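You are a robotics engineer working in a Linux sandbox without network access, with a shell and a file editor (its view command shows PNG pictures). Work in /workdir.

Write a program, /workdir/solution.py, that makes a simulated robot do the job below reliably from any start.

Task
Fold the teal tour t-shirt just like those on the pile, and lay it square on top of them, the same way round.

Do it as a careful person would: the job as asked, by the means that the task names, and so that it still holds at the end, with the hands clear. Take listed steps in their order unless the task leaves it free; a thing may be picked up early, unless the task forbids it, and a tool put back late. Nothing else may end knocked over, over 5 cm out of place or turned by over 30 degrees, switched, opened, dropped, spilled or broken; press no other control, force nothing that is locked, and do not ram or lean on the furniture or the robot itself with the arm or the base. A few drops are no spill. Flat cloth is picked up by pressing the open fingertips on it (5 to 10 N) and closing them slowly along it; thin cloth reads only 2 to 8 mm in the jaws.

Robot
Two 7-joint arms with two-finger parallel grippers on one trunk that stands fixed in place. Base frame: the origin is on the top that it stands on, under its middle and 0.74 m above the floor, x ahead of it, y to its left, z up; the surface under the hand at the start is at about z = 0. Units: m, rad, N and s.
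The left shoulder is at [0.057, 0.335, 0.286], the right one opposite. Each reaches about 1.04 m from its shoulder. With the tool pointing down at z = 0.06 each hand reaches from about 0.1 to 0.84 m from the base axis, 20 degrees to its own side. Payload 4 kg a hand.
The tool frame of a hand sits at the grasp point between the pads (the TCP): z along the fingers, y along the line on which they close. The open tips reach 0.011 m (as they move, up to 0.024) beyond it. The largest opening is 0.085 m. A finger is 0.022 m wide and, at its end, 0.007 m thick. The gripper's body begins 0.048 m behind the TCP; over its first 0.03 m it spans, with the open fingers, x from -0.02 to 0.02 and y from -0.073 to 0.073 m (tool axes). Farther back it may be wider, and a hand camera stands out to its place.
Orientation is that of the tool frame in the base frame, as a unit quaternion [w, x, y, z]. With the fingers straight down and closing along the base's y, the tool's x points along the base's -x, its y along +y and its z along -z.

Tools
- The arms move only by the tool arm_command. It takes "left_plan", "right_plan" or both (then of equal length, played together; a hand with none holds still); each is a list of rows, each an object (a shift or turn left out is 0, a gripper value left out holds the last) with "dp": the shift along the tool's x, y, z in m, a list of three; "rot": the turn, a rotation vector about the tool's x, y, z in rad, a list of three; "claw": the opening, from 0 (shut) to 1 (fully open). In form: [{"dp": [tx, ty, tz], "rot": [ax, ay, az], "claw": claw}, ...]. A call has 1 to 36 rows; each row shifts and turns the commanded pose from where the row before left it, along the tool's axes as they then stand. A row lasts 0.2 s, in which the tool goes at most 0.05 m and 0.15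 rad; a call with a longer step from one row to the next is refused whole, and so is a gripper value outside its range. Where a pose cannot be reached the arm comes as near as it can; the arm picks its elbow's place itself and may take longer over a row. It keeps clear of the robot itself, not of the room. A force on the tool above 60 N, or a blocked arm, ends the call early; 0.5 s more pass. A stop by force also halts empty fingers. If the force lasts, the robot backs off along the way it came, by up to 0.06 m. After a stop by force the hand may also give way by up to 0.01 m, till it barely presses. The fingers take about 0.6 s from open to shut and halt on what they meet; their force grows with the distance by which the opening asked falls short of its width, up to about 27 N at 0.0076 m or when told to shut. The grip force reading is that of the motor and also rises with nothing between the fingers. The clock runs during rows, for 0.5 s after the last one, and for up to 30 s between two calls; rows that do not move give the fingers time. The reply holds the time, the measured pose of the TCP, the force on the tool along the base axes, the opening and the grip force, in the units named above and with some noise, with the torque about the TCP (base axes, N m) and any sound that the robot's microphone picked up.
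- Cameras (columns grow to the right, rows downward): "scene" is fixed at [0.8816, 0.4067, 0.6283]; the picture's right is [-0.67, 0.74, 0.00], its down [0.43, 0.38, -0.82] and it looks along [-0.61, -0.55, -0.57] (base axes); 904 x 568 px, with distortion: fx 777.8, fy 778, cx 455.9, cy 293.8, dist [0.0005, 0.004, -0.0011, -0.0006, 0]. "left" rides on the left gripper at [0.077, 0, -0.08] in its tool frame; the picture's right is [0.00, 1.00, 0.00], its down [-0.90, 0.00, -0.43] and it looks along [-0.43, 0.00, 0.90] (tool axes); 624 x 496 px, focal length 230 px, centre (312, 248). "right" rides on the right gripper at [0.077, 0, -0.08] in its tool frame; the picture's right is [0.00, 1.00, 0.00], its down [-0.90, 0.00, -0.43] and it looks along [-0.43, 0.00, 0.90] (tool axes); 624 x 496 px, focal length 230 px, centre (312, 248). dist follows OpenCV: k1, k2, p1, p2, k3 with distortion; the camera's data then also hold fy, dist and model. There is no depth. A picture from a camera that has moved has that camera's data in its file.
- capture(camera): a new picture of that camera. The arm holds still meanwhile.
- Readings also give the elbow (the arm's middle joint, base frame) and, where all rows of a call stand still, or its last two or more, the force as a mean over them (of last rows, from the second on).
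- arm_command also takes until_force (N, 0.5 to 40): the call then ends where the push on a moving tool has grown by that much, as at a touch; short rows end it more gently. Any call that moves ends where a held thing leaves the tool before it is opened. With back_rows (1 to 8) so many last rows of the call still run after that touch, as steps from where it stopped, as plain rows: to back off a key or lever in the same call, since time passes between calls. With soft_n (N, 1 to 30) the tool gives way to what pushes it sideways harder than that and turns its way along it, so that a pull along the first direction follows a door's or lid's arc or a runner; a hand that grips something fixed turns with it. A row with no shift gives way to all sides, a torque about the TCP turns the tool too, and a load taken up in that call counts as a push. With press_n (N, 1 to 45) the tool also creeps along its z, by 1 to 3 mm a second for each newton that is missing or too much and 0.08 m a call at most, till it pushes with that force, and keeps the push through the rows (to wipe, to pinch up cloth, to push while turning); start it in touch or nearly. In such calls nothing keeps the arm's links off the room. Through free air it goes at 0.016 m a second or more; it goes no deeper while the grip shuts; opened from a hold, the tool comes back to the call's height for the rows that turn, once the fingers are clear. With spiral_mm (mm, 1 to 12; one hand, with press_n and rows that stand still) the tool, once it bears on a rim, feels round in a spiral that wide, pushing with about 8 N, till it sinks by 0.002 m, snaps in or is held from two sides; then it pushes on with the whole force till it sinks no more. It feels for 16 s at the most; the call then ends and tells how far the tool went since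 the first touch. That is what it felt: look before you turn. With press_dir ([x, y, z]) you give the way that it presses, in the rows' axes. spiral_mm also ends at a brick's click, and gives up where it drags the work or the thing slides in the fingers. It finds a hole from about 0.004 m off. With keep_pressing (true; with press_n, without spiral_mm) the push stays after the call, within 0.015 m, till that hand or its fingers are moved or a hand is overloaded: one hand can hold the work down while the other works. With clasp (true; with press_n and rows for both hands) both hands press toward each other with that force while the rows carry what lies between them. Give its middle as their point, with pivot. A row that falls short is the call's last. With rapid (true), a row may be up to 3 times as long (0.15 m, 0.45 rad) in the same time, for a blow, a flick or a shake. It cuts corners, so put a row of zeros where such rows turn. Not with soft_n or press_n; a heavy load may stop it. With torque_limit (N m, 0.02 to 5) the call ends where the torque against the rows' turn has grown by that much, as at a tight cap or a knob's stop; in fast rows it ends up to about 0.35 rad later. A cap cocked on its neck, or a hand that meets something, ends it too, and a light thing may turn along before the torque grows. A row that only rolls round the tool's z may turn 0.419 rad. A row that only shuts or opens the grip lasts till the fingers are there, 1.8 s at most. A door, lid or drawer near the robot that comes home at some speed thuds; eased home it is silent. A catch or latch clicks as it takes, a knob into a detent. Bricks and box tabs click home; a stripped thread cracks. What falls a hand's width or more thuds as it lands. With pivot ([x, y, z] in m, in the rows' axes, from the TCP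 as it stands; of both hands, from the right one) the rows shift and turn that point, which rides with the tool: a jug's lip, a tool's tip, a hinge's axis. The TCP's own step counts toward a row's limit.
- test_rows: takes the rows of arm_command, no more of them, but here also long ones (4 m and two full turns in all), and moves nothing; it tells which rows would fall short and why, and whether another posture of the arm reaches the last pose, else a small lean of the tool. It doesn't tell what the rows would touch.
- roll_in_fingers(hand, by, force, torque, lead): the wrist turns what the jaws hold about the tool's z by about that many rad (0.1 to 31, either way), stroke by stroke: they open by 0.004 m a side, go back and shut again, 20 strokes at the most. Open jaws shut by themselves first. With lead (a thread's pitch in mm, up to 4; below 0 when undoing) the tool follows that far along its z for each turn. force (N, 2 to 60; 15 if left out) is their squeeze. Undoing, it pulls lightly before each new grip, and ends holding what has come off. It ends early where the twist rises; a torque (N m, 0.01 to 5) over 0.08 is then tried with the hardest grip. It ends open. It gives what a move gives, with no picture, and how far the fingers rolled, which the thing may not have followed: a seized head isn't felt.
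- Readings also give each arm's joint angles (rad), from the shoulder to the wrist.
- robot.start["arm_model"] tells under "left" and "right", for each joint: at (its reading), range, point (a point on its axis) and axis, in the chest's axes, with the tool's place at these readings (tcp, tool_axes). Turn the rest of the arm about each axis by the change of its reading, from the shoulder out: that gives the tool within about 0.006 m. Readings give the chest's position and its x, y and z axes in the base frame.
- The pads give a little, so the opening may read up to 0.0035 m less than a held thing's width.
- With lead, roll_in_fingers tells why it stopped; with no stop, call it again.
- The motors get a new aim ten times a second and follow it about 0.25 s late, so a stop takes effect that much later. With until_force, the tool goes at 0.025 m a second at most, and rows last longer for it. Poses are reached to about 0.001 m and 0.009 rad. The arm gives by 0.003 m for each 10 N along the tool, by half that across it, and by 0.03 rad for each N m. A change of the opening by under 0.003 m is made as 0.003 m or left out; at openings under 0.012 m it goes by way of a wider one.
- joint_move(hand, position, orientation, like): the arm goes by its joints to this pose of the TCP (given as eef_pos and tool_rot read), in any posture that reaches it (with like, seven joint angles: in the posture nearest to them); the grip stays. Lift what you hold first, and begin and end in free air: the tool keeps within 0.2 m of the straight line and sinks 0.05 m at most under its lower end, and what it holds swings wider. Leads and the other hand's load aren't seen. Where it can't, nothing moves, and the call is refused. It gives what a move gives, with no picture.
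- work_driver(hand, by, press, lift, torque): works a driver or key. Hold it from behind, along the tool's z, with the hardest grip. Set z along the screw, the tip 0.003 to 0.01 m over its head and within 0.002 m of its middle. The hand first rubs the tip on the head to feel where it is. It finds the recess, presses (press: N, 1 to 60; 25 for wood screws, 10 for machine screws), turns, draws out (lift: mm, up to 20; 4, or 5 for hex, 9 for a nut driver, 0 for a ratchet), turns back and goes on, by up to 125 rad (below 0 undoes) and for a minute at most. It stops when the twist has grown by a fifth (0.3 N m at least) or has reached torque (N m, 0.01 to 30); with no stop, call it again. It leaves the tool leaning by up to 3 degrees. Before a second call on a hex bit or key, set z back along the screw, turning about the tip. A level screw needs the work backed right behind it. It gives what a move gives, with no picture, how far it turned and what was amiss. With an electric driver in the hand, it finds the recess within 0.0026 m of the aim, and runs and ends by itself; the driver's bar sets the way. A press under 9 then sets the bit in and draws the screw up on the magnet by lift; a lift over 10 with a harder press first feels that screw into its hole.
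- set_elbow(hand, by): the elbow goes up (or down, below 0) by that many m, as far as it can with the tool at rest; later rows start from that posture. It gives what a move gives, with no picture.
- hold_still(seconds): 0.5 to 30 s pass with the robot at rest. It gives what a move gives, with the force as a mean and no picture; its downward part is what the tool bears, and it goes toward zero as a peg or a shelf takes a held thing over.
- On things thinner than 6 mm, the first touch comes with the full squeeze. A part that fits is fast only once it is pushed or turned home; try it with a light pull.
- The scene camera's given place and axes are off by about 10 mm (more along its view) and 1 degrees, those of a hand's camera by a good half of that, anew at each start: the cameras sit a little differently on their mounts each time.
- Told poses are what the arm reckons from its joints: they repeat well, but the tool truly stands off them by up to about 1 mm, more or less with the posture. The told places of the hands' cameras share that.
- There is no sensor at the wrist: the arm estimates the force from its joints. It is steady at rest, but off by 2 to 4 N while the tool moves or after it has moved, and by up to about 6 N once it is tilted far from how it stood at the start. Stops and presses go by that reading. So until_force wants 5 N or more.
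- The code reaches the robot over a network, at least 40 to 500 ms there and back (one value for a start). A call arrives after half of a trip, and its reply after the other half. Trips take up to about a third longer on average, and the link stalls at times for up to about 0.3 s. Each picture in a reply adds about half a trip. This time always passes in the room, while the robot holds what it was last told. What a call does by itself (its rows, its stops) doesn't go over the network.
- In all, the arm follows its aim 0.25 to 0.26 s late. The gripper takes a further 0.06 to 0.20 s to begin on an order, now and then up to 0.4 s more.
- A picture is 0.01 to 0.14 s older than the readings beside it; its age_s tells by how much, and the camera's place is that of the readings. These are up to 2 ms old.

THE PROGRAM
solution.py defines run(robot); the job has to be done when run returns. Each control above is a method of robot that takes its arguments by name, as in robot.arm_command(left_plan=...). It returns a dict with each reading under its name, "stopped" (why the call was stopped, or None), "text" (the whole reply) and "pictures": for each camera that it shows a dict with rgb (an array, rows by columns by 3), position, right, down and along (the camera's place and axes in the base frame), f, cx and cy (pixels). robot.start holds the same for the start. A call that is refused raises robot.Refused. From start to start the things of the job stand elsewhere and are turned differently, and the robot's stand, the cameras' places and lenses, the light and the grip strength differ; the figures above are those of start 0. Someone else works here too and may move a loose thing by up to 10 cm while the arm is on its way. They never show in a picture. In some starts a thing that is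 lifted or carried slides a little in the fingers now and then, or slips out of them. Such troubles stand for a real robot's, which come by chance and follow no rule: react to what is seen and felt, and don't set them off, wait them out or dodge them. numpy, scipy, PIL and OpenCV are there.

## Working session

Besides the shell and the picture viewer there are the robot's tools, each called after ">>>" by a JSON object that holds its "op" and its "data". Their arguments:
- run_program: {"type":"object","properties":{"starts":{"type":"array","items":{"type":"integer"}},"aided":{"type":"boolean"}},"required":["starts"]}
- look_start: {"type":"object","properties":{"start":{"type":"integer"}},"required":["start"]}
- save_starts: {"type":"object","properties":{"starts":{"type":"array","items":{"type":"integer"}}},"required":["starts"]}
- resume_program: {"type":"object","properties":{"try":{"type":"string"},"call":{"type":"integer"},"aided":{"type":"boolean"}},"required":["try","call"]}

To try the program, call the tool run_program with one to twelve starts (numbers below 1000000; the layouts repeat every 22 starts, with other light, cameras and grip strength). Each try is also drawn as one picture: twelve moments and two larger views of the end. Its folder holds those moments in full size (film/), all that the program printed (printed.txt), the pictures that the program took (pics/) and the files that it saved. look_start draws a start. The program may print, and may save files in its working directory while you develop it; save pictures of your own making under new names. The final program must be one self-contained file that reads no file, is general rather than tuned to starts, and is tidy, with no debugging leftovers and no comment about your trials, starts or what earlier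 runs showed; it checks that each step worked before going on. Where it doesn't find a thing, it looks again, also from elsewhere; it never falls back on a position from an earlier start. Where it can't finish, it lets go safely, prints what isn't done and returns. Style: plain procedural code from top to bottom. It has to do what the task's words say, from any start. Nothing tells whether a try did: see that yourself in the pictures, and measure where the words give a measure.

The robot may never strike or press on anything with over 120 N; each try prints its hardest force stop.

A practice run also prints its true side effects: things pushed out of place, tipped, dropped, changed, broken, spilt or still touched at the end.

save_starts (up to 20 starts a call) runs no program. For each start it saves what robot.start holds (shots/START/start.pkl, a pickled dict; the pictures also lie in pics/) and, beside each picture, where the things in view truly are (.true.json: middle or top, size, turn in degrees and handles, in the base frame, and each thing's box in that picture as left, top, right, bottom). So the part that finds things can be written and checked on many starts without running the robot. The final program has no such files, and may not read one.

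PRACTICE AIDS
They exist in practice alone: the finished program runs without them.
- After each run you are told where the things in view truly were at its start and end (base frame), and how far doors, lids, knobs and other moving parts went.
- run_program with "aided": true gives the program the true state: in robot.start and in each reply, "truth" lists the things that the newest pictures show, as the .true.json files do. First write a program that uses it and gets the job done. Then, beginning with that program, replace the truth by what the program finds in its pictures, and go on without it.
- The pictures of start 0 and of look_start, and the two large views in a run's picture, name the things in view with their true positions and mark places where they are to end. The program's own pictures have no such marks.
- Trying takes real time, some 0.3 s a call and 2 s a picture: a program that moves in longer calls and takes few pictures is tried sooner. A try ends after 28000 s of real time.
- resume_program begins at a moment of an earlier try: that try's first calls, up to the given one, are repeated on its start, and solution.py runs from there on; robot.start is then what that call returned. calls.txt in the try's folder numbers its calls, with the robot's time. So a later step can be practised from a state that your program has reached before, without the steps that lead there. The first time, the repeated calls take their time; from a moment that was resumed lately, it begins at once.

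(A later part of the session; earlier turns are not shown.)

```bash
cd /workdir && cat src/e_steps.py
```

```text
# ---------------------------------------------------------------- looking about

def view_from(hand, p, z):
    """Look down on p with this hand's camera."""
    out = p - BASE[hand]
    travel({hand: goal(hand, np.r_[BASE[hand] + np.clip(norm(out) - 0.1, 0.27, 0.8) * unit(out), z], 0, lean=0.3)})
    return capture(hand)


def over_pile():
    hand = max(HANDS, key=lambda h: SIDE[h] * place(S["pile"], 0, SUN_V)[1] - 0.2 * SIDE[h])
    travel({OTHER[hand]: parked(OTHER[hand])})
    return view_from(hand, place(S["pile"], 0, SUN_V), 0.45)


def measure_pile(views=()):
    """Look at the pile from straight above; with further views, find its height too."""
    for _ in range(3):
        above, before = over_pile(), S["pile"]
        found = find_pile(above, before)
        if found and views:
            S["pile"] = found[0]
            S["top"] = pile_height(above, views)
            found = find_pile(above, before)
        if found:
            S["pile"] = found[0]
            if views:
                S["width"], S["length"] = found[1:]
            if norm(found[0][0] - before[0]) < 0.04:
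                break
    if views and not found:
        raise Mishap("the pile can't be made out")
    if "planned" not in S or norm(S["planned"] - S["pile"][0]) > 0.015:
        S.update(planned=S["pile"][0], hang={h: hang_site(h) for h in HANDS}, halve={side: halve_site(side) for side in SIDES})
        S["spread"] = {(h, side): spread_site(h, side) for h in HANDS for side in SIDES}


def survey():
    """Calibrate the cameras; find the table and the pile."""
    views = []
    for x, y, z, yaw, lean in ((0.45, 0.22, 0.38, 1.5, 0.1), (0.5, 0.17, 0.3, -0.9, 0.2), (0.38, 0.45, 0.5, -0.5, 0.45),
                               (0.42, 0.2, 0.52, 0, 0.2), (0.3, 0.24, 0.6, 0, 0.45)):
        places = {h: np.array([x, SIDE[h] * y - 0.05, z]) for h in HANDS}
        travel({h: goal(h, p, -SIDE[h] * yaw - azimuth(h, p), lean=lean) for h, p in places.items()})
        views += [capture(h) for h in HANDS]
    S["mounts"] = calibrate(views)
    S["table"] = find_table(views[-4:])
    S["inside"] = on_table(GRID)
    found = next(filter(None, (find_pile(view) for view in views[::-1])), None)
    if not found:
        raise Mishap("the pile is not in sight")
    S["pile"], S["width"], S["length"] = found
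    measure_pile(views)
    shirt = find_shirt(views[-2:], 0.01)
    S["shirt"] = shirt["points"].mean(0) if shirt else place(S["hang"]["right"][0], 0, 0.2)


def look(z=0.006):
    """Look at the shirt with both cameras, from over the place where it was last seen or laid."""
    middle = np.clip(S["shirt"], [0.38, -0.35], [0.6, 0.2])
    places = {h: np.r_[middle + [-0.08, SIDE[h] * 0.2], 0.5] for h in HANDS}
    travel({h: goal(h, p, -azimuth(h, p), lean=0.25) for h, p in places.items()})
    views = [capture(h) for h in HANDS]
    wood = materials(from_above(views[1], S["top"]), S["inside"] > 0.03)[1]
    if (wood & (off_pile(GRID) < -0.015)).sum() * RES ** 2 > 0.002:
        measure_pile()
    shirt = find_shirt(views, z)
    if shirt:
        S["shirt"] = shirt["points"].mean(0)
    return shirt


# ---------------------------------------------------------------- spreading the shirt

def ease_at(hand, p):
    """0 where this hand can pinch well, less where it is hard."""
    return (3 * np.minimum(reach(hand, p, 0.16, 0.9), 0) + 0.2 * np.minimum(reach(hand, p), 0)
            + 3 * np.minimum(off_pile(p) - 0.03, 0) + 3 * np.minimum(on_table(p) - 0.01, 0))


def take(hand, shirt, corner):
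    """Pinch the shirt just inside a corner of its outline."""
    inward = unit(shirt["points"][norm(shirt["points"] - corner) < 0.06].mean(0) - corner)
    pinch({hand: grip_pose(hand, np.r_[corner + 0.02 * inward, 0], perp(inward))}, 0.045)


def pick_up():
    """Pinch the shirt, however it lies, where it sticks out most. Gives the hand that holds it."""
    shirt = look(0.01)
    if not shirt:
        S["shirt"] = place(S["pile"], 0, SUN_V)
        shirt = look(0.01)
    if shirt:
        outline = shirt["outline"]
        tried = sum(0.1 * (norm(outline - p) < 0.04) for p in S["tried"])
        scores = {h: norm(outline - S["shirt"]) + ease_at(h, outline) - tried + 4 * S["spread"][h, 1][1] for h in HANDS}
        hand = max(HANDS, key=lambda h: scores[h].max())
        corner = outline[scores[hand].argmax()]
        if off_pile(corner) > 0.03:
            S["tried"].append(corner)
            travel({OTHER[hand]: parked(OTHER[hand])})
            take(hand, shirt, corner)
            return hand
    spot = place(S["pile"], 0.04 * (-1) ** len(S["tried"]), 0.07 + 0.08 * (len(S["tried"]) % 3))
    hand = min(HANDS, key=lambda h: norm(spot - BASE[h]))
    S["tried"].append(spot)
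    travel({OTHER[hand]: parked(OTHER[hand])})
    pinch({hand: grip_pose(hand, np.r_[spot, S["top"] + 0.006], S["pile"][1])}, 0.045)
    return hand


def hang(hand, low):
    """Let the shirt hang from this hand, lay its lowest end on the table and take that with the other hand."""
    other, site = OTHER[hand], S["hang"][hand][0]
    if norm(tip(other) - parked(other)[0]) > 0.05:
        rise = [0, 0, max(0.005, 0.2 - tip(other)[2])]
        move([{other: shifted(other, [0, 0, 0.002], JAW)}, {}, {other: shifted(other, rise)}, {other: parked(other)}])
    start, end = [np.array([azimuth(hand, p), norm(p[:2] - BASE[hand]), max(0.4, p[2]), twist])
                  for p, twist in ((tip(hand), twist_of(hand)), (np.r_[place(site, 0, -0.26), 0.8], 0))]
    way = [start + (end - start) * [s, s, min(1, 1.8 * s), s] for s in np.r_[0, eased(15)]]
    move([{hand: goal(hand, np.r_[BASE[hand] + min(r, 0.88) * heading(a), z], twist)} for a, r, z, twist in way], 0.1)
    move([{hand: goal(hand, np.r_[place(site, 0, v), z], 0)} for v, z in ((-0.2, 0.76), (0.1, 0.38 + low / 2), (0.44, low))], 0.055)
    S["shirt"] = place(site, 0, 0.2)
    shirt = holding(hand) and find_shirt([view_from(other, place(site, 0, 0.04), 0.36)], 0.005)
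    if not shirt:
        raise Mishap("the shirt does not hang from the hand")
    outline = shirt["outline"]
    far = norm(outline - tip(hand)[:2]) * (within(site, outline)[1] < 0.36)
    take(other, shirt, outline[(far + 0.3 * ease_at(other, outline)).argmax()])


def lay_between(hand, sleeve):
    """Stretch the shirt between the two held corners and lay it down. Gives the site."""
    site = S["spread"][hand, sleeve][0]
    end = np.r_[site[0], 0, np.pi / 2 + wrap(angle(-sleeve * SIDE[hand] * site[1])), min(max(line()[4], 0.56), 0.66)]
    move([{h: goal(h, np.r_[tip(h)[:2], 0.42], twist_of(h)) for h in HANDS}], 0.07)
    glide(end + np.r_[0.25 * site[1], 0.55, 0, 0])
    move([{h: shifted(h, np.r_[SIDE[h] * (0.735 - end[4]) / 2 * heading(end[3]), 0]) for h in HANDS}], 0.02, until_force=6)
    end[4] = line()[4] - 0.008 * bool(S["reply"]["stopped"])
    lay(end, site[1], [(0.46, 0.44), (0.4, 0.39), (0.07, 0.085), (-0.01, S["top"] + 0.016)])
    let_go(HANDS, -0.03 * site[1])
    S["shirt"] = place(site, 0, 0.2)
    return site


def shoulders(collar):
    """For each side, where to pinch the shoulder and the way in from its edge."""
    frame, run, found = (collar[:2], heading(collar[2])), (HOLD_U - COLLAR_U) / np.cos(SHOULDER_SLOPE), {}
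    for side, slope in ((1, collar[3]), (-1, collar[4])):
        inward = frame[1] * np.cos(slope) - side * perp(frame[1]) * np.sin(slope)
        edge = place(frame, side * (COLLAR_U * collar[5] + run * np.cos(slope)), run * np.sin(slope))
        found[side] = edge + 0.016 * inward, inward
    return found


def sleeves_out(shirt, frame):
    """Whether no sleeve is folded back over or under its shoulder, as far as can be seen."""
    spots = place(frame, np.array([[-0.27], [0.27]]), 0.16)
    return all(norm(shirt["points"] - p).min() < 0.015 or room(p) < 0.03 for p in spots)


def corner_at(shirt, scores):
    """The sharp corner of the shirt's outline that scores best, and its score."""
    outline, disc = shirt["outline"], np.hypot(*np.mgrid[-26:27, -26:27]) <= 26
    covered = field(cv2.filter2D((shirt["mask"] | shirt["hidden"]).astype(np.float32), -1, disc / disc.sum()))(outline)
    scores = scores - 6 * np.maximum(covered - 0.29, 0) + 3 * np.minimum(room(outline) - 0.02, 0)
    return outline[(covered + (norm(outline - outline[scores.argmax()]) > 0.03)).argmin()], scores.max()


def spread():
    """Lay the shirt face up so that both shoulders lie open. Gives each hand's shoulder, and the
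    side of u that the left hand gets."""
    hand = next((h for h in HANDS[::-1] if holding(h)), None)
    if not hand:
        open_hands()
        hand = pick_up()
    hang(hand, 0.34)
    hang(OTHER[hand], 0.44)
    sleeve = 1
    for attempt in range(4):
        site = lay_between(hand, sleeve)
        shirt = look()
        if not shirt:
            break
        outline, (misfit, collar) = shirt["outline"], find_collar(shirt)
        face = 1 if max(ink.sum() for ink in shirt["inks"]) > 15 else -1
        if misfit < 0.0034 and min(collar[3:5]) > 0.25:
            frame, spots = (collar[:2], heading(collar[2])), shoulders(collar)
            tips = {side * face: corner_at(shirt, -norm(outline - place(frame, side * 0.35, 0.15))) for side in SIDES}
            margins = {s: S["halve"][s][1] + 9 * min(both(spots[s][0], spots[-s][0], 0.14, 0.8) + 0.015, 0) for s in SIDES}
            side, best = max(margins, key=margins.get), max(margin for _, margin in S["halve"].values())
            if (face > 0 and margins[side] >= min(best, 0.0) - 0.012 * (attempt + 1) and sleeves_out(shirt, frame)
                    and min(room(spot) for spot, _ in spots.values()) > 0.02):
                return {h: spots[side * SIDE[h]] for h in HANDS}, side
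        else:
            along, out = within(site, outline)
            corner, score = corner_at(shirt, out + 0.5 * sleeve * along - (out < 0.08))
            tips = {face * (-sleeve if sleeve * within(site, corner)[0] > -0.05 else sleeve): (corner, score)}
        hand, sleeve = max(((h, side) for h in HANDS for side in tips),
                           key=lambda k: ease_at(k[0], tips[k[1]][0]) + tips[k[1]][1] + 3 * min(S["spread"][k][1], 0.03))
        if attempt < 3:
            travel({OTHER[hand]: parked(OTHER[hand])})
            take(hand, shirt, tips[sleeve][0])
            hang(hand, 0.44)
    raise Mishap("the collar does not come to lie open")


# ---------------------------------------------------------------- folding

def lift_line(spots, end, toward, z, opening, least):
    """Pinch at each hand's (place, closing direction) and peel the cloth off the table."""
    later = wrap(end[3] - angle(spots["left"][0] - spots["right"][0]))
    ends = {h: end[:2] + SIDE[h] * end[4] / 2 * heading(end[3]) for h in HANDS}
    pinch({h: grip_pose(h, np.r_[spot, 0], closing, later - azimuth(h, ends[h]) + azimuth(h, spot), spots[OTHER[h]][0])
           for h, (spot, closing) in spots.items()}, opening, least)
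    glide(np.r_[line()[:2] + toward, z, line()[3], end[4]])


def halve(spots, side):
    """Lay the shirt down by its shoulders with the hem folded under. Gives its frame and length."""
    site, wanted = S["halve"][side][0], S["length"] + 0.008
    end = np.r_[place(site, 0, HOLD_V), 0, np.pi / 2 + wrap(angle(side * site[1])), 2 * HOLD_U - 0.01]
    lift_line(spots, end, 0.2 * unit(spots["left"][1] + spots["right"][1]), 0.68, 0.04, 0.0018)
    lay(end, site[1], halve_track(wanted + S["longer"]), SKEW * perp(site[1]))
    let_go(HANDS, -0.02 * site[1])
    S["shirt"] = place(site, 0, SUN_V)
    measure_pile()
    frame, length = halved_frame(look(0.012))
    if abs(length - wanted) < 0.06:
        S["longer"] += 0.6 * (wanted - length)
    if abs(length - wanted) > HALVE_TOLERANCE:
        raise Mishap("the fold across is not in its place")
    return frame, length


def halve_track(length):
    hanging, fold = SHIRT_LENGTH - HOLD_V, length - HOLD_V
    hem = 2 * fold + LOOP - hanging
    return [(hem - 0.12, hanging + 0.01), (hem + 0.2, hanging - 0.1), (fold + 0.04, hanging - fold + hem - 0.02),
            (0.01, 0.024), (0, 0.012)]


def halved_frame(shirt):
    """Frame and length of the halved shirt: square to the fold, from the middle of the collar."""
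    frame = shirt and print_frame(shirt)
    if not frame:
        raise Mishap("the print does not lie on top")
    misfit, collar = find_collar(shirt, frame)
    across, (u, v) = np.linspace(-0.14, 0.14, 15), within(frame, shirt["points"])
    slant, length = np.polyfit(across, [v[abs(u - at) < 0.01].max(initial=0) for at in across], 1)
    if misfit > COLLAR_TOLERANCE or min(collar[3:5]) < 0.12 or abs(slant) > 0.13:
        raise Mishap("the collar does not lie open, or the fold across is not straight")
    down = heading(angle(frame[1]) - np.arctan(slant))
    return (collar[:2], down), (place(frame, 0, length) - collar[:2]) @ down


def slide_pile(middle, down):
    """Push the pile sideways till its middle is there and it points that way, with the right hand's open fingers."""
    pile, start = S["pile"], place(S["pile"], 0, S["length"] / 2)
    side = np.sign((middle - start) @ perp(pile[1]))

    def at(share, back=0.0, up=0.0):
        along = unit(pile[1] + share * (down - pile[1]))
        way = side * perp(along)
        p = start + share * (middle - start) + 0.008 * along - (S["width"] / 2 + 0.018 + back) * way
        out = unit(p - BASE["right"])
        z = turn(np.r_[0.3 * (way @ perp(out)) * out, 0]) @ aim("right", np.r_[p, 0], 0, 0.3 * (way @ out))[:, 2]
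        x = unit(np.cross(np.r_[perp(way), 0], z))
        y = np.cross(z, x)
        return np.r_[p, up + 0.009 + 0.013 * z[2] + 0.046 * abs(y[2]) + 0.011 * abs(x[2])], np.c_[x, y, z], JAW

    def clear(share):
        return 0.03 + 0.1 * max(0, -side * at(share, 0.05)[1][:2, 2] @ perp(pile[1]))

    travel({"left": parked("left"), "right": at(0, clear(0), S["top"] + 0.12)})
    move([{"right": at(0, clear(0), up)} for up in (S["top"] + 0.12, S["top"], 0)], 0.025)
    move([{"right": at(share)} for share in np.linspace(0, 1, 8)] + [{}], 0.015)
    S["pile"] = (middle - S["length"] / 2 * down, down)
    move([{"right": at(1, clear(1), up)} for up in (0.002, S["top"] + 0.12)], 0.03)


def stack(frame, length):
    """Lift the halved shirt along one side's fold line and lay it on the pile with both sides folded under."""
    if shortfall():
        S.setdefault("home", (place(S["pile"], 0, S["length"] / 2), S["pile"][1]))
        slide_pile(place(S["pile"], shortfall(), S["length"] / 2), heading(angle(S["pile"][1]) + 0.08))
        measure_pile()
    half, pile = S["width"] / 2, S["pile"]
    held = {"left": length - 0.018, "right": max(0.07, 2 * length + LOOP - SHIRT_LENGTH + HEM_BITE)}
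    middle = (held["left"] + held["right"] + S["length"] - length) / 2
    end = np.r_[place(pile, half - 0.013, middle), S["top"], np.pi / 2 + wrap(angle(pile[1]) - np.pi / 2),
                held["left"] - held["right"]]
    lift_line({h: (place(frame, half, held[h]), perp(frame[1])) for h in HANDS}, end, -0.25 * perp(frame[1]), 0.58, WIDE_PINCH, 0.0048)
    lay(end, -perp(pile[1]), stack_track())
    let_go(HANDS, 0.02 * perp(pile[1]))
    S["shirt"] = place(pile, 0, SUN_V)


def stack_track(lead=0.1):
    hanging, fold = S["width"] / 2 + 0.216, S["width"] + 0.01
    first = 2 * fold + 0.012 - hanging
    return [(first - lead - 0.01, hanging + lead + 0.01), (fold + 0.015, hanging - fold - 0.015 + first), (0.01, 0.032), (0, 0.02)]


def check():
    """See that the shirt lies square on the pile."""
    image = from_above(over_pile(), S["top"] + 0.015)
    mask = materials(image, S["inside"] > 0.03)[0] & (S["inside"] > -0.1) & (off_pile(GRID) < 0.15)
    frames = [f for f in find_prints(ink_in(image, mask)) if norm(place(f, 0, SUN_V) - S["shirt"]) < 0.022]
    if not frames or abs(wrap(angle(frames[0][1]) - angle(S["pile"][1]))) > 0.12:
        raise Mishap("the shirt does not lie square on the pile")
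    if off_pile(contour(ndi.binary_opening(mask, iterations=2))).max() > 0.025 or look():
        raise Mishap("cloth sticks out beside the pile")


def withdraw():
    """Put down what is still held, push the pile back if it was fetched, and take the hands away."""
    for hand in HANDS:
        if holding(hand):
            move([{OTHER[hand]: shifted(OTHER[hand], [0, 0, 0.05], JAW)}, {}, {OTHER[hand]: parked(OTHER[hand])}])
            site = S["hang"][hand][0]
            move([{hand: goal(hand, np.r_[p, z], twist_of(hand))} for p, z in
                  ((tip(hand)[:2], 0.6), (place(site, 0, 0.15), 0.6), (place(site, 0, 0.25), 0.1))], 0.06)
    open_hands()
    if "home" in S:
        slide_pile(*S["home"])
    travel({h: parked(h) for h in HANDS})


def run(robot):
    S.clear()
    S.update(robot=robot, reply=robot.start, top=0.05, longer=0.0, tried=[])
    problem = None
    for _ in range(ATTEMPTS):
        try:
            if "shirt" not in S:
                survey()
            stack(*halve(*spread()))
            check()
            problem = None
        except (Mishap, robot.Refused) as mishap:
            problem = mishap
        if not problem or S["reply"]["time"] - robot.start["time"] > TIME_LIMIT:
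            break
    try:
        withdraw()
    except (Mishap, robot.Refused) as mishap:
        print("The hands could not be taken clear:", mishap)
    print(f"The shirt is not folded neatly on the pile: {problem}" if problem else "The shirt lies folded on the pile.")
```

```bash
cd /workdir && cat dev/build.sh dev/tail.py dev/x19.py; head -c 1500 dev/states.py; ls dev runs
```

```text
#!/bin/sh
# usage: build.sh [extra tail files]  -> solution.py
cd /workdir; cat src/a_base.py src/b_move.py src/c_see.py src/d_plan.py src/e_steps.py "$@" > ${OUT:-solution.py}


# ======== development logging ========
import time, pickle, traceback
D = {'k': 0, 't0': time.time(), 'T': None, 'P': None}
def log(*a):
    with open('log.txt', 'a') as f: print(*a, file=f)
def r3(v): return np.round(np.array(v, float), 3).tolist()
def truth(r):
    layers = [(r3(x['centre']), x['yaw']) for x in r.get('truth') or [] if 'folded' in x['name'] and 'teal' not in x['name']]
    if layers: D['layers'] = layers
    for x in r.get('truth') or []:
        if 'teal' in x['name']: D['T'] = x
        elif 'folded' in x['name'] and x['centre'][2] > 0.04:
            if D['P'] is None or D['P']['centre'] != x['centre']: log('   PILE', x['centre'], x['yaw'])
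            D['P'] = x
class Spy:
    def __init__(s, robot): s.robot, s.start, s.Refused = robot, robot.start, robot.Refused; truth(robot.start); s.n = 0
    def note(s, r, tag):
        import sys
        f, names = sys._getframe(2), []
        while f and len(names) < 3:
            if f.f_code.co_name not in ('move', 'wrapped', 'sweep'): names.append(f.f_code.co_name)
            f = f.f_back
        truth(r); S['reply'] = r; s.n += 1
        log(s.n, '<'.join(names[:2]), tag, 'w%.0f' % (time.time() - D['t0']), 't', r.get('time'), (r.get('stopped') or '')[:110], *['| %s %s F%s g%.4f' % (h[0], r3(tip(h)), np.round(r[h + '_contact_force']).astype(int).tolist(), gap(h)) for h in HANDS])
        log('     Q', *[np.round(r[h + '_joint angles'], 2).tolist() for h in HANDS])
        if 'short' in r['text'] or 'clear of' in r['text']: log('   TEXT', r['text'][:300].replace('\n', ' '))
        return r
    def arm_command(s, **k):
        if time.time() - D['t0'] > WALL: raise TimeoutError('wall')
        want = {}
        for h in HANDS:
            p, R = np.array(S['reply'][h + '_eef_pos']), pose(h)[1]
            for row in k.get(h + '_plan', []): p, R = p + R @ row['dp'], R @ turn(row['rot'])
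            want[h] = p
        r = s.note(s.robot.arm_command(**k), '/%d' % len(k.get('left_plan') or k['right_plan']))
        e = [norm(want[h] - r[h + '_eef_pos']) for h in HANDS]
        if max(e) > 0.009 and not r['stopped']: log('   ERR', r3(e))
        return r
    def joint_move(s, **k):
        try: return s.note(s.robot.joint_move(**k), k['hand'][0])
        except s.Refused as e: log('   REFUSED', k['hand'], r3(k['position']), str(e)[:200]); raise
    def capture(s, **k):
        r = s.robot.capture(**k); truth(r); s.n += 1; return r
def save(name, image, marks=(), outline=None, data=None):
    v = np.uint8(np.clip(image, 0, 255)); px = lambda P: tuple(map(int, (np.array(P[:2]) - CORNER)[::-1] / RES + 0.5))
    if outline is not None:
        for P in outline: cv2.circle(v, px(P), 0, (255, 255, 255), -1)
    if D['T']:
        for P in D['T']['own_corners'] + [D['T']['neck']]: cv2.circle(v, px(P), 2, (255, 0, 0), -1)
    for P in marks: cv2.circle(v, px(P), 3, (255, 255, 255), 1)
    D['k'] += 1; D['last'] = ('top%02d_%s.png' % (D['k'], name), v); cv2.imwrite(D['last'][0], v[60:500, 30:620][::-1, ::-1, ::-1])
    pickle.dump(dict(data=data, T=D['T'], P=D['P'], S={k: v for k, v in S.items() if k not in ('robot', 'reply', 'inside')}), open('look%02d_%s.pkl' % (D['k'], name), 'wb'))
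    log('  SAVE', D['k'], name, D['T'] and {k: D['T'][k] for k in ('own_corners', 'neck', 'top_z', 'corners')})
def mark(points, colour=(255, 255, 0)):
    if 'last' in D:
        for P in points: cv2.circle(D['last'][1], tuple(map(int, (np.array(P[:2]) - CORNER)[::-1] / RES + 0.5)), 3, colour, 1)
        cv2.imwrite(D['last'][0], D['last'][1][60:500, 30:620][::-1, ::-1, ::-1])
def hook(name, after=None, before=None):
    old = globals()[name]
    def wrapped(*a, **k):
        if before: before(*a, **k)
        try: r = old(*a, **k)
        except Mishap as e:
            if not hasattr(e, 'told'): e.told = 1; log('  MISHAP', name, e)
            raise
        if after: after(r, *a, **k)
        return r
    globals()[name] = wrapped
def stage(name): return lambda *a, **k: (D.update(stage=name), log('==', name))
for n in ('pick_up', 'hang', 'lay_between', 'halve', 'stack', 'check', 'survey'): hook(n, before=stage(n))
hook('spread')
hook('find_shirt', lambda r, views, z: save(D['stage'], from_above(views[-1], z), outline=r and r['outline'][::2], data=views))
hook('find_collar', lambda r, s, *a: log('  COLLAR %.4f' % r[0], r[1] is not None and r3(r[1])))
hook('pinch', before=lambda poses, *a: mark([p[0] for p in poses.values()]))
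hook('lay_between', lambda r, h, u: log('  LINE', h, u, r3(r), 'held', D.get('held')))
hook('lay_between', before=lambda *a: D.update(held=D['T'] and ['%s %.2f' % (['h0', 'h1', 'u0', 'u1'][d.argmin()], d.min()) for d in [norm(np.array(D['T']['own_corners']) - tip(h)) for h in HANDS]]))
hook('spread', lambda r: log('  SPREAD side', r[1]))
def told_pile(r, *a):
    log('  PILEFIT', r3(place(S['pile'], 0, S['length'] / 2)), '%.1f' % (np.degrees(angle(S['pile'][1])) + 90), r3([S['width'], S['length'], S['top']]), 'margins', [round(float(v[1]), 3) for k in ('hang', 'spread', 'halve') for v in S[k].values()])
hook('measure_pile', told_pile)
def in_frame(F):
    T = D['T']
    if not T: return ''
    C = np.array(sorted((r3(within(F, np.array(p[:2]))) for p in T['corners']), key=lambda p: (p[1] > 0.2, p[0])))
    return 'corners %s hem %s sleeves %s neck %s top %.3f open %.2f' % (C.tolist(), *[sorted(r3(within(F, np.array(p[:2]))) for p in Q) for Q in (T['own_corners'][:2], T['own_corners'][2:], [T['neck']])], T['top_z'], T['lies_open'])
hook('halved_frame', lambda r, s: log('  HALVED L %.3f' % r[1], 'top', r3([within(r[0], s['points'])[1][abs(within(r[0], s['points'])[0] - a) < 0.005].min(initial=1) for a in (-.2, -.137, -.077, 0, .077, .137, .2)]), in_frame(r[0])))
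def result(name):
    view = over_pile(); image = from_above(view, S['top'] + 0.015); extra = [view] + ([view_from('right', S['shirt'] + d, 0.3) for d in SIDEVIEW])
    save(name, image, outline=folded_outline(S['pile'], S['width'], S['length']), data=extra)
    mask = materials(image, S['inside'] > 0.03)[0] & (S['inside'] > -0.1) & (off_pile(GRID) < 0.15)
    for f in find_prints(ink_in(image, mask)): log('  RESULT sun', r3(within(S['pile'], place(f, 0, SUN_V))), 'turn %.1f' % np.degrees(wrap(angle(f[1]) - angle(S['pile'][1]))))
    log('  RESULT', name, 'out %.3f' % off_pile(contour(ndi.binary_opening(mask, iterations=2))).max(), in_frame(S['pile']))
def after_stack(r, *a):
    result('stacked')
    D['stacks'] = D.get('stacks', 0) + 1
    if D['stacks'] >= STACKS: globals()['TIME_LIMIT'] = 0
hook('stack', after_stack)
hook('slide_pile', lambda r, m, d: (log('  SLID', r3(m), '%.1f' % (np.degrees(angle(d)) + 90)), view_from('right', place(S['pile'], 0, SUN_V), 0.45), log('  LAYERS', D.get('layers'))), lambda *a: log('== slide', D.get('layers')))
real_run = run
def run(robot):
    D['t0'] = time.time()
    try: variant(robot); real_run(Spy(robot))
    except Exception: log(traceback.format_exc()); print(traceback.format_exc()[-400:])
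WALL, STACKS, SIDEVIEW = 3300, 1, []
def variant(robot): pass
plain_lay = lay
def lay(end, outward, track, drift=np.zeros(2), slew=0.0):
    F = S['pile']; u, v = perp(F[1]), F[1]
    for i, (name, d, y) in enumerate((('yaw', 0.06 * u, 0.55), ('shift', 0.1 * u - 0.03 * v, 0.0), ('yaw+drift', 0.06 * u - 0.04 * v, 0.55))):
        if i: glide(end + np.r_[0.15 * outward, 0.52, 0, 0])
        mid = (0.1, 0.032 + (track[1][1] - 0.032) * 0.09 / (track[1][0] - 0.01))
        plain_lay(end, outward, track[:2] + [mid], d, y)
        views = [capture(h) for h in HANDS]; save('mid', from_above(views[0], S['top'] + 0.015), data=views); log('  VARIANT mid', name, in_frame(F))
        sweep([end + np.r_[s * outward + z * d, z, z * y, 0] for s, z in ((0.07, mid[1] * 0.75), (0.04, mid[1] * 0.5), (0.01, 0.032), (0, 0.02))], 0.06); log('  VARIANT end', name, in_frame(F))
def real_run(robot):
    restore(robot); D['stage'] = 'halve'
    measure_pile(); stack(*halved_frame(look(0.012)))
    withdraw(); result('home')
import base64, zlib
STATES = pickle.loads(zlib.decompress(base64.b64decode('eJy9WHdYVcf2hYsluYgaCxZEjdFILKixK3psESOK8cSCMRaaXHy0PRyiRDFYuIIoolFsiApEUBGJBTGW+96e11/yeu+9997z27PP3HsOmPfv7/p95xu5e9Zae83MPrNvqacEwuISFxQseZc+75VAeFxKRFhYmJVfAJ70vKLcguL4Len5IjM+tyjHyk4VIrXYW5iempMqvBBhB3gzrOKCTC90S/HQzG2zoHtF+UHoYULPuKSIlHD6WwI8kZycvPx9+vAjKcyCJ9PSCTgjM73Qm5mnBl7wpvSi4NGv4lG5T96JwxYDIlN60J9yUq3svCnQyw9RJvT2Qx8T+tpf5OdlZQp4KjFMf1K6K/EiOzMD+m2C/v8rgy0iMz0/r9ASRemWFwboPPIy7G9hYFJYGUT7vCw+DQb5iHmwCUMOwlATYuKSwpM8ZTDMF0o4ViU83IQRlLDv8VRHplUQ1mCKne+Vp7ChYJ5sNLAlUV56fQC2yqMYgKcVxSgTnrFgdFoq55abX5RnFcKYEng2LqWbSjZzmwVjfQN8LC/OR3KeM2GcktOjDMb7RiiWFRS4dMfU0bJ5UrIhH+F9vIGn8B5WY6kxazc2yyZskRfRj4FF8oZ8iMexal6WMRAPT5b75Zl5eRigKR3RveUDPI8HSdkEpWyiCfEWTEpje0V2ls+CyUEhU5SQ502YqoVMs4WoJVklK3LxirzRfzEG5iz0hK2UdRkYkEfwKu7HNqtfFgYKUuQ5bMmVJ5UkeStbVspbsjYjy0iQ1avludXrBGmYrjTMMGGmBbPSiuw1Tk3LyYTZQRFzlIi5JiQoEd2SPH6YZ8vIoFh5ZO4b27AOL8rLhjz8gWOlyvVFlfuLTlGV/yMK5iuNhgkLLFiYFpS1SMlabMISllUGL9iippIoPItngv/kSeO54K6X1a4xkfB+oW0j2wxYqjgSTVhmwYtpfljO26Igm4xICjKuUIwrTUjWu3SVzRhNgfNE3+GR8h150YiXd2VjrwkjaDME4CUFutoE04KXQ8LXKJi1JqzTMOttmGFK+AlZQRnfkvUTZYNBC3cJq4bhSTwvrxiQosA2mPCKBRtJ4au8VjuyMywfbPJF+Hr67DO+uQjb8cAyPC6PGbBZzdliwlY/pJqQZh/szLwsmpOu50Qp3hbZuBVb42WDrDEgQ03KNGGbH7JM8KX0VE7kpObl0cnPDmaxXWXxIRNydBa5ThZbN8l6vIWH5APyg8Scw6NYgZdj2ZI8BZ5vQoEFpEeZ7EvNywJRAoVxvtAJtBR6kQmvafQdNvogtTvl2QXYFGXJ44aP9sebPeb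kymoC3qmAi0143YJdIa93K5wSE/ZonDccHHxrXPLY6HHYQcfyJl4tysqR5+QNA0oVzl4T9lmwn2w+oG2KpCnD8aE8mobleWkGlKkwvwkH/VBuQoUfdev:
build.sh
cal.pkl
cal.py
col.py
col_t.py
colr.py
e1.py
e2.py
e3.py
e4.py
e5.py
e6.py
e7.py
fit.py
fit2.py
half_t.py
kin.py
lay.py
lay_t.py
lib0.py
lib1.py
lib2.py
lib3.py
m1.py
m2.py
m3.py
m4.py
mock5.py
mock6.py
mock7.py
mockrun.py
ortho.py
plan_t.py
res.py
see_t.py
see_u.py
sheet.py
states.py
story.py
tab.py
tab2.py
tail.py
tops.py
v1.py
vis3.py
world.pkl
x15.py
x16.py
x17.py
x18.py
x19.py
zoom.py

runs:
002_start1
004_start3
005_start0
005_start11
005_start14
005_start15
005_start19
005_start2
005_start20
005_start21
005_start3
005_start4
005_start5
005_start6
007_start109
007_start131
007_start153
007_start175
007_start197
007_start21
007_start219
007_start241
007_start263
007_start43
007_start65
007_start87
008_start21
009_start43
010_start22
010_start23
010_start24
010_start25
010_start26
010_start27
010_start28
010_start29
010_start30
010_start31
010_start32
011_start33
011_start34
011_start35
011_start36
011_start37
011_start38
011_start39
011_start40
011_start41
011_start42
011_start43
012_start21
012_start43
012_start65
012_start87
013_start109
013_start131
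013_start153
013_start175
013_start197
013_start21
013_start219
013_start241
013_start263
013_start43
013_start65
013_start87
014_start109
014_start131
014_start153
014_start175
014_start197
014_start21
014_start219
014_start241
014_start263
014_start43
014_start65
014_start87
015_start44
015_start45
015_start46
015_start47
015_start50
015_start51
015_start53
015_start54
015_start56
015_start57
015_start60
015_start63
016_start285
016_start66
016_start67
016_start69
016_start70
016_start72
016_start73
016_start74
016_start76
016_start78
016_start82
016_start86
017_start15
017_start17
017_start20
017_start21
017_start7
018_start101
018_start103
018_start104
018_start108
018_start307
018_start88
018_start89
018_start91
018_start92
018_start94
018_start95
018_start98
019_start103
```

```bash
cd /workdir && ls runs/019_start103 runs/019_start103/film; tail -40 runs/019_start103/log.txt | grep -v '^     Q' | cut -c1-260; cat dev/zoom.py dev/story.py dev/res.py
```

```text
runs/019_start103:
calls.txt
film
film.png
log.txt
look01_halve.pkl
look02_mid.pkl
look03_mid.pkl
look04_mid.pkl
look05_stacked.pkl
pics
printed.txt
solution.py
top01_halve.png
top02_mid.png
top03_mid.png
top04_mid.png
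top05_stacked.png

runs/019_start103/film:
00_0s.png
01_32s.png
02_56s.png
03_81s.png
04_104s.png
05_125s.png
06_151s.png
07_181s.png
08_216s.png
09_274s.png
10_330s.png
11_388s.png
43 travel<over_pile l w307 t 366.7  | l [0.25, 0.66, 0.45] F[-1, -1, 1] g0.0851 | r [0.382, -0.463, 0.165] F[1, -2, 1] g0.0851
44 travel<view_from r w310 t 372.2  | l [0.25, 0.66, 0.45] F[-1, -1, 0] g0.0851 | r [0.443, -0.466, 0.45] F[0, 0, -1] g0.0851
  SAVE 5 stacked {'own_corners': [[0.523, -0.58, 0.061], [0.429, -0.553, 0.07], [0.56, -0.557, 0.082], [0.553, -0.534, 0.06]], 'neck': [0.441, -0.615, 0.063], 'top_z': 0.099, 'corners': [[0.762, -0.413, 0.086], [0.539, -0.268, 0.083], [0.341, -0.531, 0.073], [
  RESULT sun [0.005, 0.17] turn 2.1
  RESULT stacked out 0.033 corners [[-0.153, 0.039], [0.136, 0.026], [-0.126, 0.377], [0.139, 0.356]] hem [[-0.038, 0.099], [0.053, 0.063]] sleeves [[-0.054, 0.139], [-0.034, 0.153]] neck [[0.005, 0.021]] top 0.099 open 0.30
== slide [([0.541, -0.493, 0.049], 142.0)]
46 travel<slide_pile l w312 t 373.3  | l [0.25, 0.66, 0.45] F[-1, -1, 0] g0.0851 | r [0.443, -0.466, 0.45] F[0, 0, -1] g0.0851
47 travel<slide_pile r w315 t 380.6  | l [0.25, 0.66, 0.45] F[-1, -1, 0] g0.0851 | r [0.4, -0.373, 0.175] F[1, -1, 1] g0.0851
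48 slide_pile<withdraw /9 w316 t 383.1  | l [0.25, 0.66, 0.45] F[-1, -1, 0] g0.0851 | r [0.399, -0.374, 0.0] F[-1, -1, 0] g0.0851
   PILE [0.627, -0.571, 0.049] 141.0
49 slide_pile<withdraw /18 w339 t 387.2  | l [0.25, 0.66, 0.45] F[-1, -1, 0] g0.0851 | r [0.518, -0.478, 0.004] F[-7, 4, 11] g0.0866
50 slide_pile<withdraw /7 w341 t 388.2 stopped in row 3 (right hand): the held thing left the tool; the commanded pose is now the measured one | l [0.25, 0.66, 0.45] F[-1, 0, 0] g0.0851 | r [0.497, -0.463, 0.035] F[0, 0, 1] g0.0851
  MISHAP slide_pile stopped in row 3 (right hand): the held thing left the tool; the commanded pose is now the measured one
Traceback (most recent call last):
  File "solution.py", line 1174, in run
    try: variant(robot); real_run(Spy(robot))
                         ~~~~~~~~^^^^^^^^^^^^
  File "solution.py", line 1194, in real_run
    withdraw(); result('home')
    ~~~~~~~~^^
  File "solution.py", line 1047, in withdraw
    slide_pile(*S["home"])
    ~~~~~~~~~~^^^^^^^^^^^^
  File "solution.py", line 1134, in wrapped
    try: r = old(*a, **k)
             ~~~^^^^^^^^^
  File "solution.py", line 1000, in slide_pile
    move([{"right": at(1, clear(1), up)} for up in (0.002, S["top"] + 0.12)], 0.03)
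    ~~~~^^^^^^^^^^^^^^^^^^^^^^^^^^^^^^^^^^^^^^^^^^^^^^^^^^^^^^^^^^^^^^^^^^^^^^^^^^^
  File "solution.py", line 211, in move
    raise Mishap(stopped)
<run_path>.Mishap: stopped in row 3 (right hand): the held thing left the tool; the commanded pose is now the measured one

# usage: zoom.py glob name-regex  : aligned high-res views of halved / stacked shirts -> pics/z0.png
import sys,glob,pickle,re,os
exec(''.join(open('/workdir/src/%s.py'%n).read() for n in('a_base','b_move','c_see','d_plan','e_steps')))
cols=int(sys.argv[3]) if len(sys.argv)>3 else 4; res=float(sys.argv[4]) if len(sys.argv)>4 else 0.0015
tiles=[]
for d in sorted(glob.glob(sys.argv[1]),key=lambda d:int(d.split('start')[-1])):
    for f in sorted(glob.glob(d+'/look*.pkl')):
        if not re.search(sys.argv[2],os.path.basename(f)): continue
        L=pickle.load(open(f,'rb')); S.clear(); S.update(L['S']); S['inside']=on_table(GRID); views=[v for v in L['data'] if v]
        on=('stack' in f or 'tidy' in f or 'check' in f) and 'look' in f
        if on: F,z,w=S['pile'],S['top']+0.015,0.38; views=views[:1]
        else:
            sh=find_shirt(views,0.012); F=sh and print_frame(sh); z,w=0.012,0.38
            if not F: continue
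            views=[min(views,key=lambda v:norm(np.array(v[1]['position'][:2])-place(F,0,0.2)))]
        v,u=np.meshgrid(np.arange(-0.07,0.45,res),np.arange(-w,w,res),indexing='ij')
        im=from_above(views[0],z,place(F,u[...,None],v[...,None])); im=np.uint8(np.clip(im*1.35,0,255))[...,::-1].copy()
        px=lambda a,b:(int((a+w)/res),int((b+0.07)/res))
        for P in folded_outline(F,S['width'],S['length']): cv2.circle(im,px(*within(F,P)),1,(255,255,255),-1)
        if L['T']:
            for i,P in enumerate(L['T']['own_corners']+[L['T']['neck']]): cv2.circle(im,px(*within(F,np.array(P[:2]))),3,[(0,0,255),(0,0,255),(255,0,255),(255,0,255),(0,255,255)][i],-1)
        cv2.putText(im,d.split('start')[-1]+' '+os.path.basename(f)[4:-4]+(' z%.3f'%L['T']['top_z'] if L['T'] else ''),(3,14),0,0.5,(0,0,0),2); tiles.append(im)
W=max(t.shape[1] for t in tiles); tiles=[np.pad(t,((0,0),(0,W-t.shape[1]),(0,0))) for t in tiles]; tiles+=[tiles[0]*0]*(-len(tiles)%cols)
cv2.imwrite('/workdir/pics/z0.png',np.vstack([np.hstack(tiles[i:i+cols]) for i in range(0,len(tiles),cols)])); print(len(tiles))
import sys,glob,re
for d in sorted(glob.glob(sys.argv[1]),key=lambda d:int(d.split('start')[-1])):
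    out=[];w=0
    for l in open(d+'/log.txt'):
        m=re.search(r' w(\d+) t',l)
        if m: w=m.group(1)
        s=l.strip()
        if s.startswith('=='): out.append({'hang':'h','pick_up':'P','lay_between':'L','survey':''}.get(s.split()[1],s.split()[1].upper()+'@%s'%w))
        elif s.startswith('LINE'): out.append(re.sub(r"LINE (\w)\w+ (-?1) .*held (.*)",r"\1\2\3",s).replace("'",""))
        elif s.startswith('COLLAR'): out.append('c'+s.split()[1][3:]+'(%s)'%','.join(x.strip()[:4] for x in s.split(',')[3:5]))
        elif s.startswith('MISHAP'): out.append('!!'+s[7:70]+'\n    ')
        elif s.startswith(('HALVED','VARIANT','SPREAD')): out.append(' '.join(s.split()[:3]))
        elif s.startswith('TEXT'): out.append('T')
    print(d.split('start')[-1],'(%d)'%(int(d.split('start')[-1])%22),' '.join(out),'END@%s'%w)
# usage: res.py run:call:pkl ...  -> dev/states.py (saved S for resumed tries, keyed by the robot's time)
import sys,pickle,base64,glob,zlib
out={}
for a in sys.argv[1:]:
    run,call,name=a.split(':'); t=float(open('runs/%s/calls.txt'%run).read().split('\n')[int(call)-1].split()[1])
    out[t]=pickle.load(open(glob.glob('runs/%s/look%s*.pkl'%(run,name))[0],'rb'))['S']
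open('dev/states.py','w').write('''import base64, zlib
STATES = pickle.loads(zlib.decompress(base64.b64decode(%r)))
def restore(robot):
    S.clear(); S.update(STATES[min(STATES, key=lambda t: abs(t - robot.start['time']))]); S.update(robot=robot, reply=robot.start); S['inside'] = on_table(GRID)
'''%base64.b64encode(zlib.compress(pickle.dumps(out,protocol=2))).decode()); print(list(out))
```

```bash
cd /workdir && python3 dev/zoom.py 'runs/019_*' 'stacked' 1 0.001
```

```text
1
```

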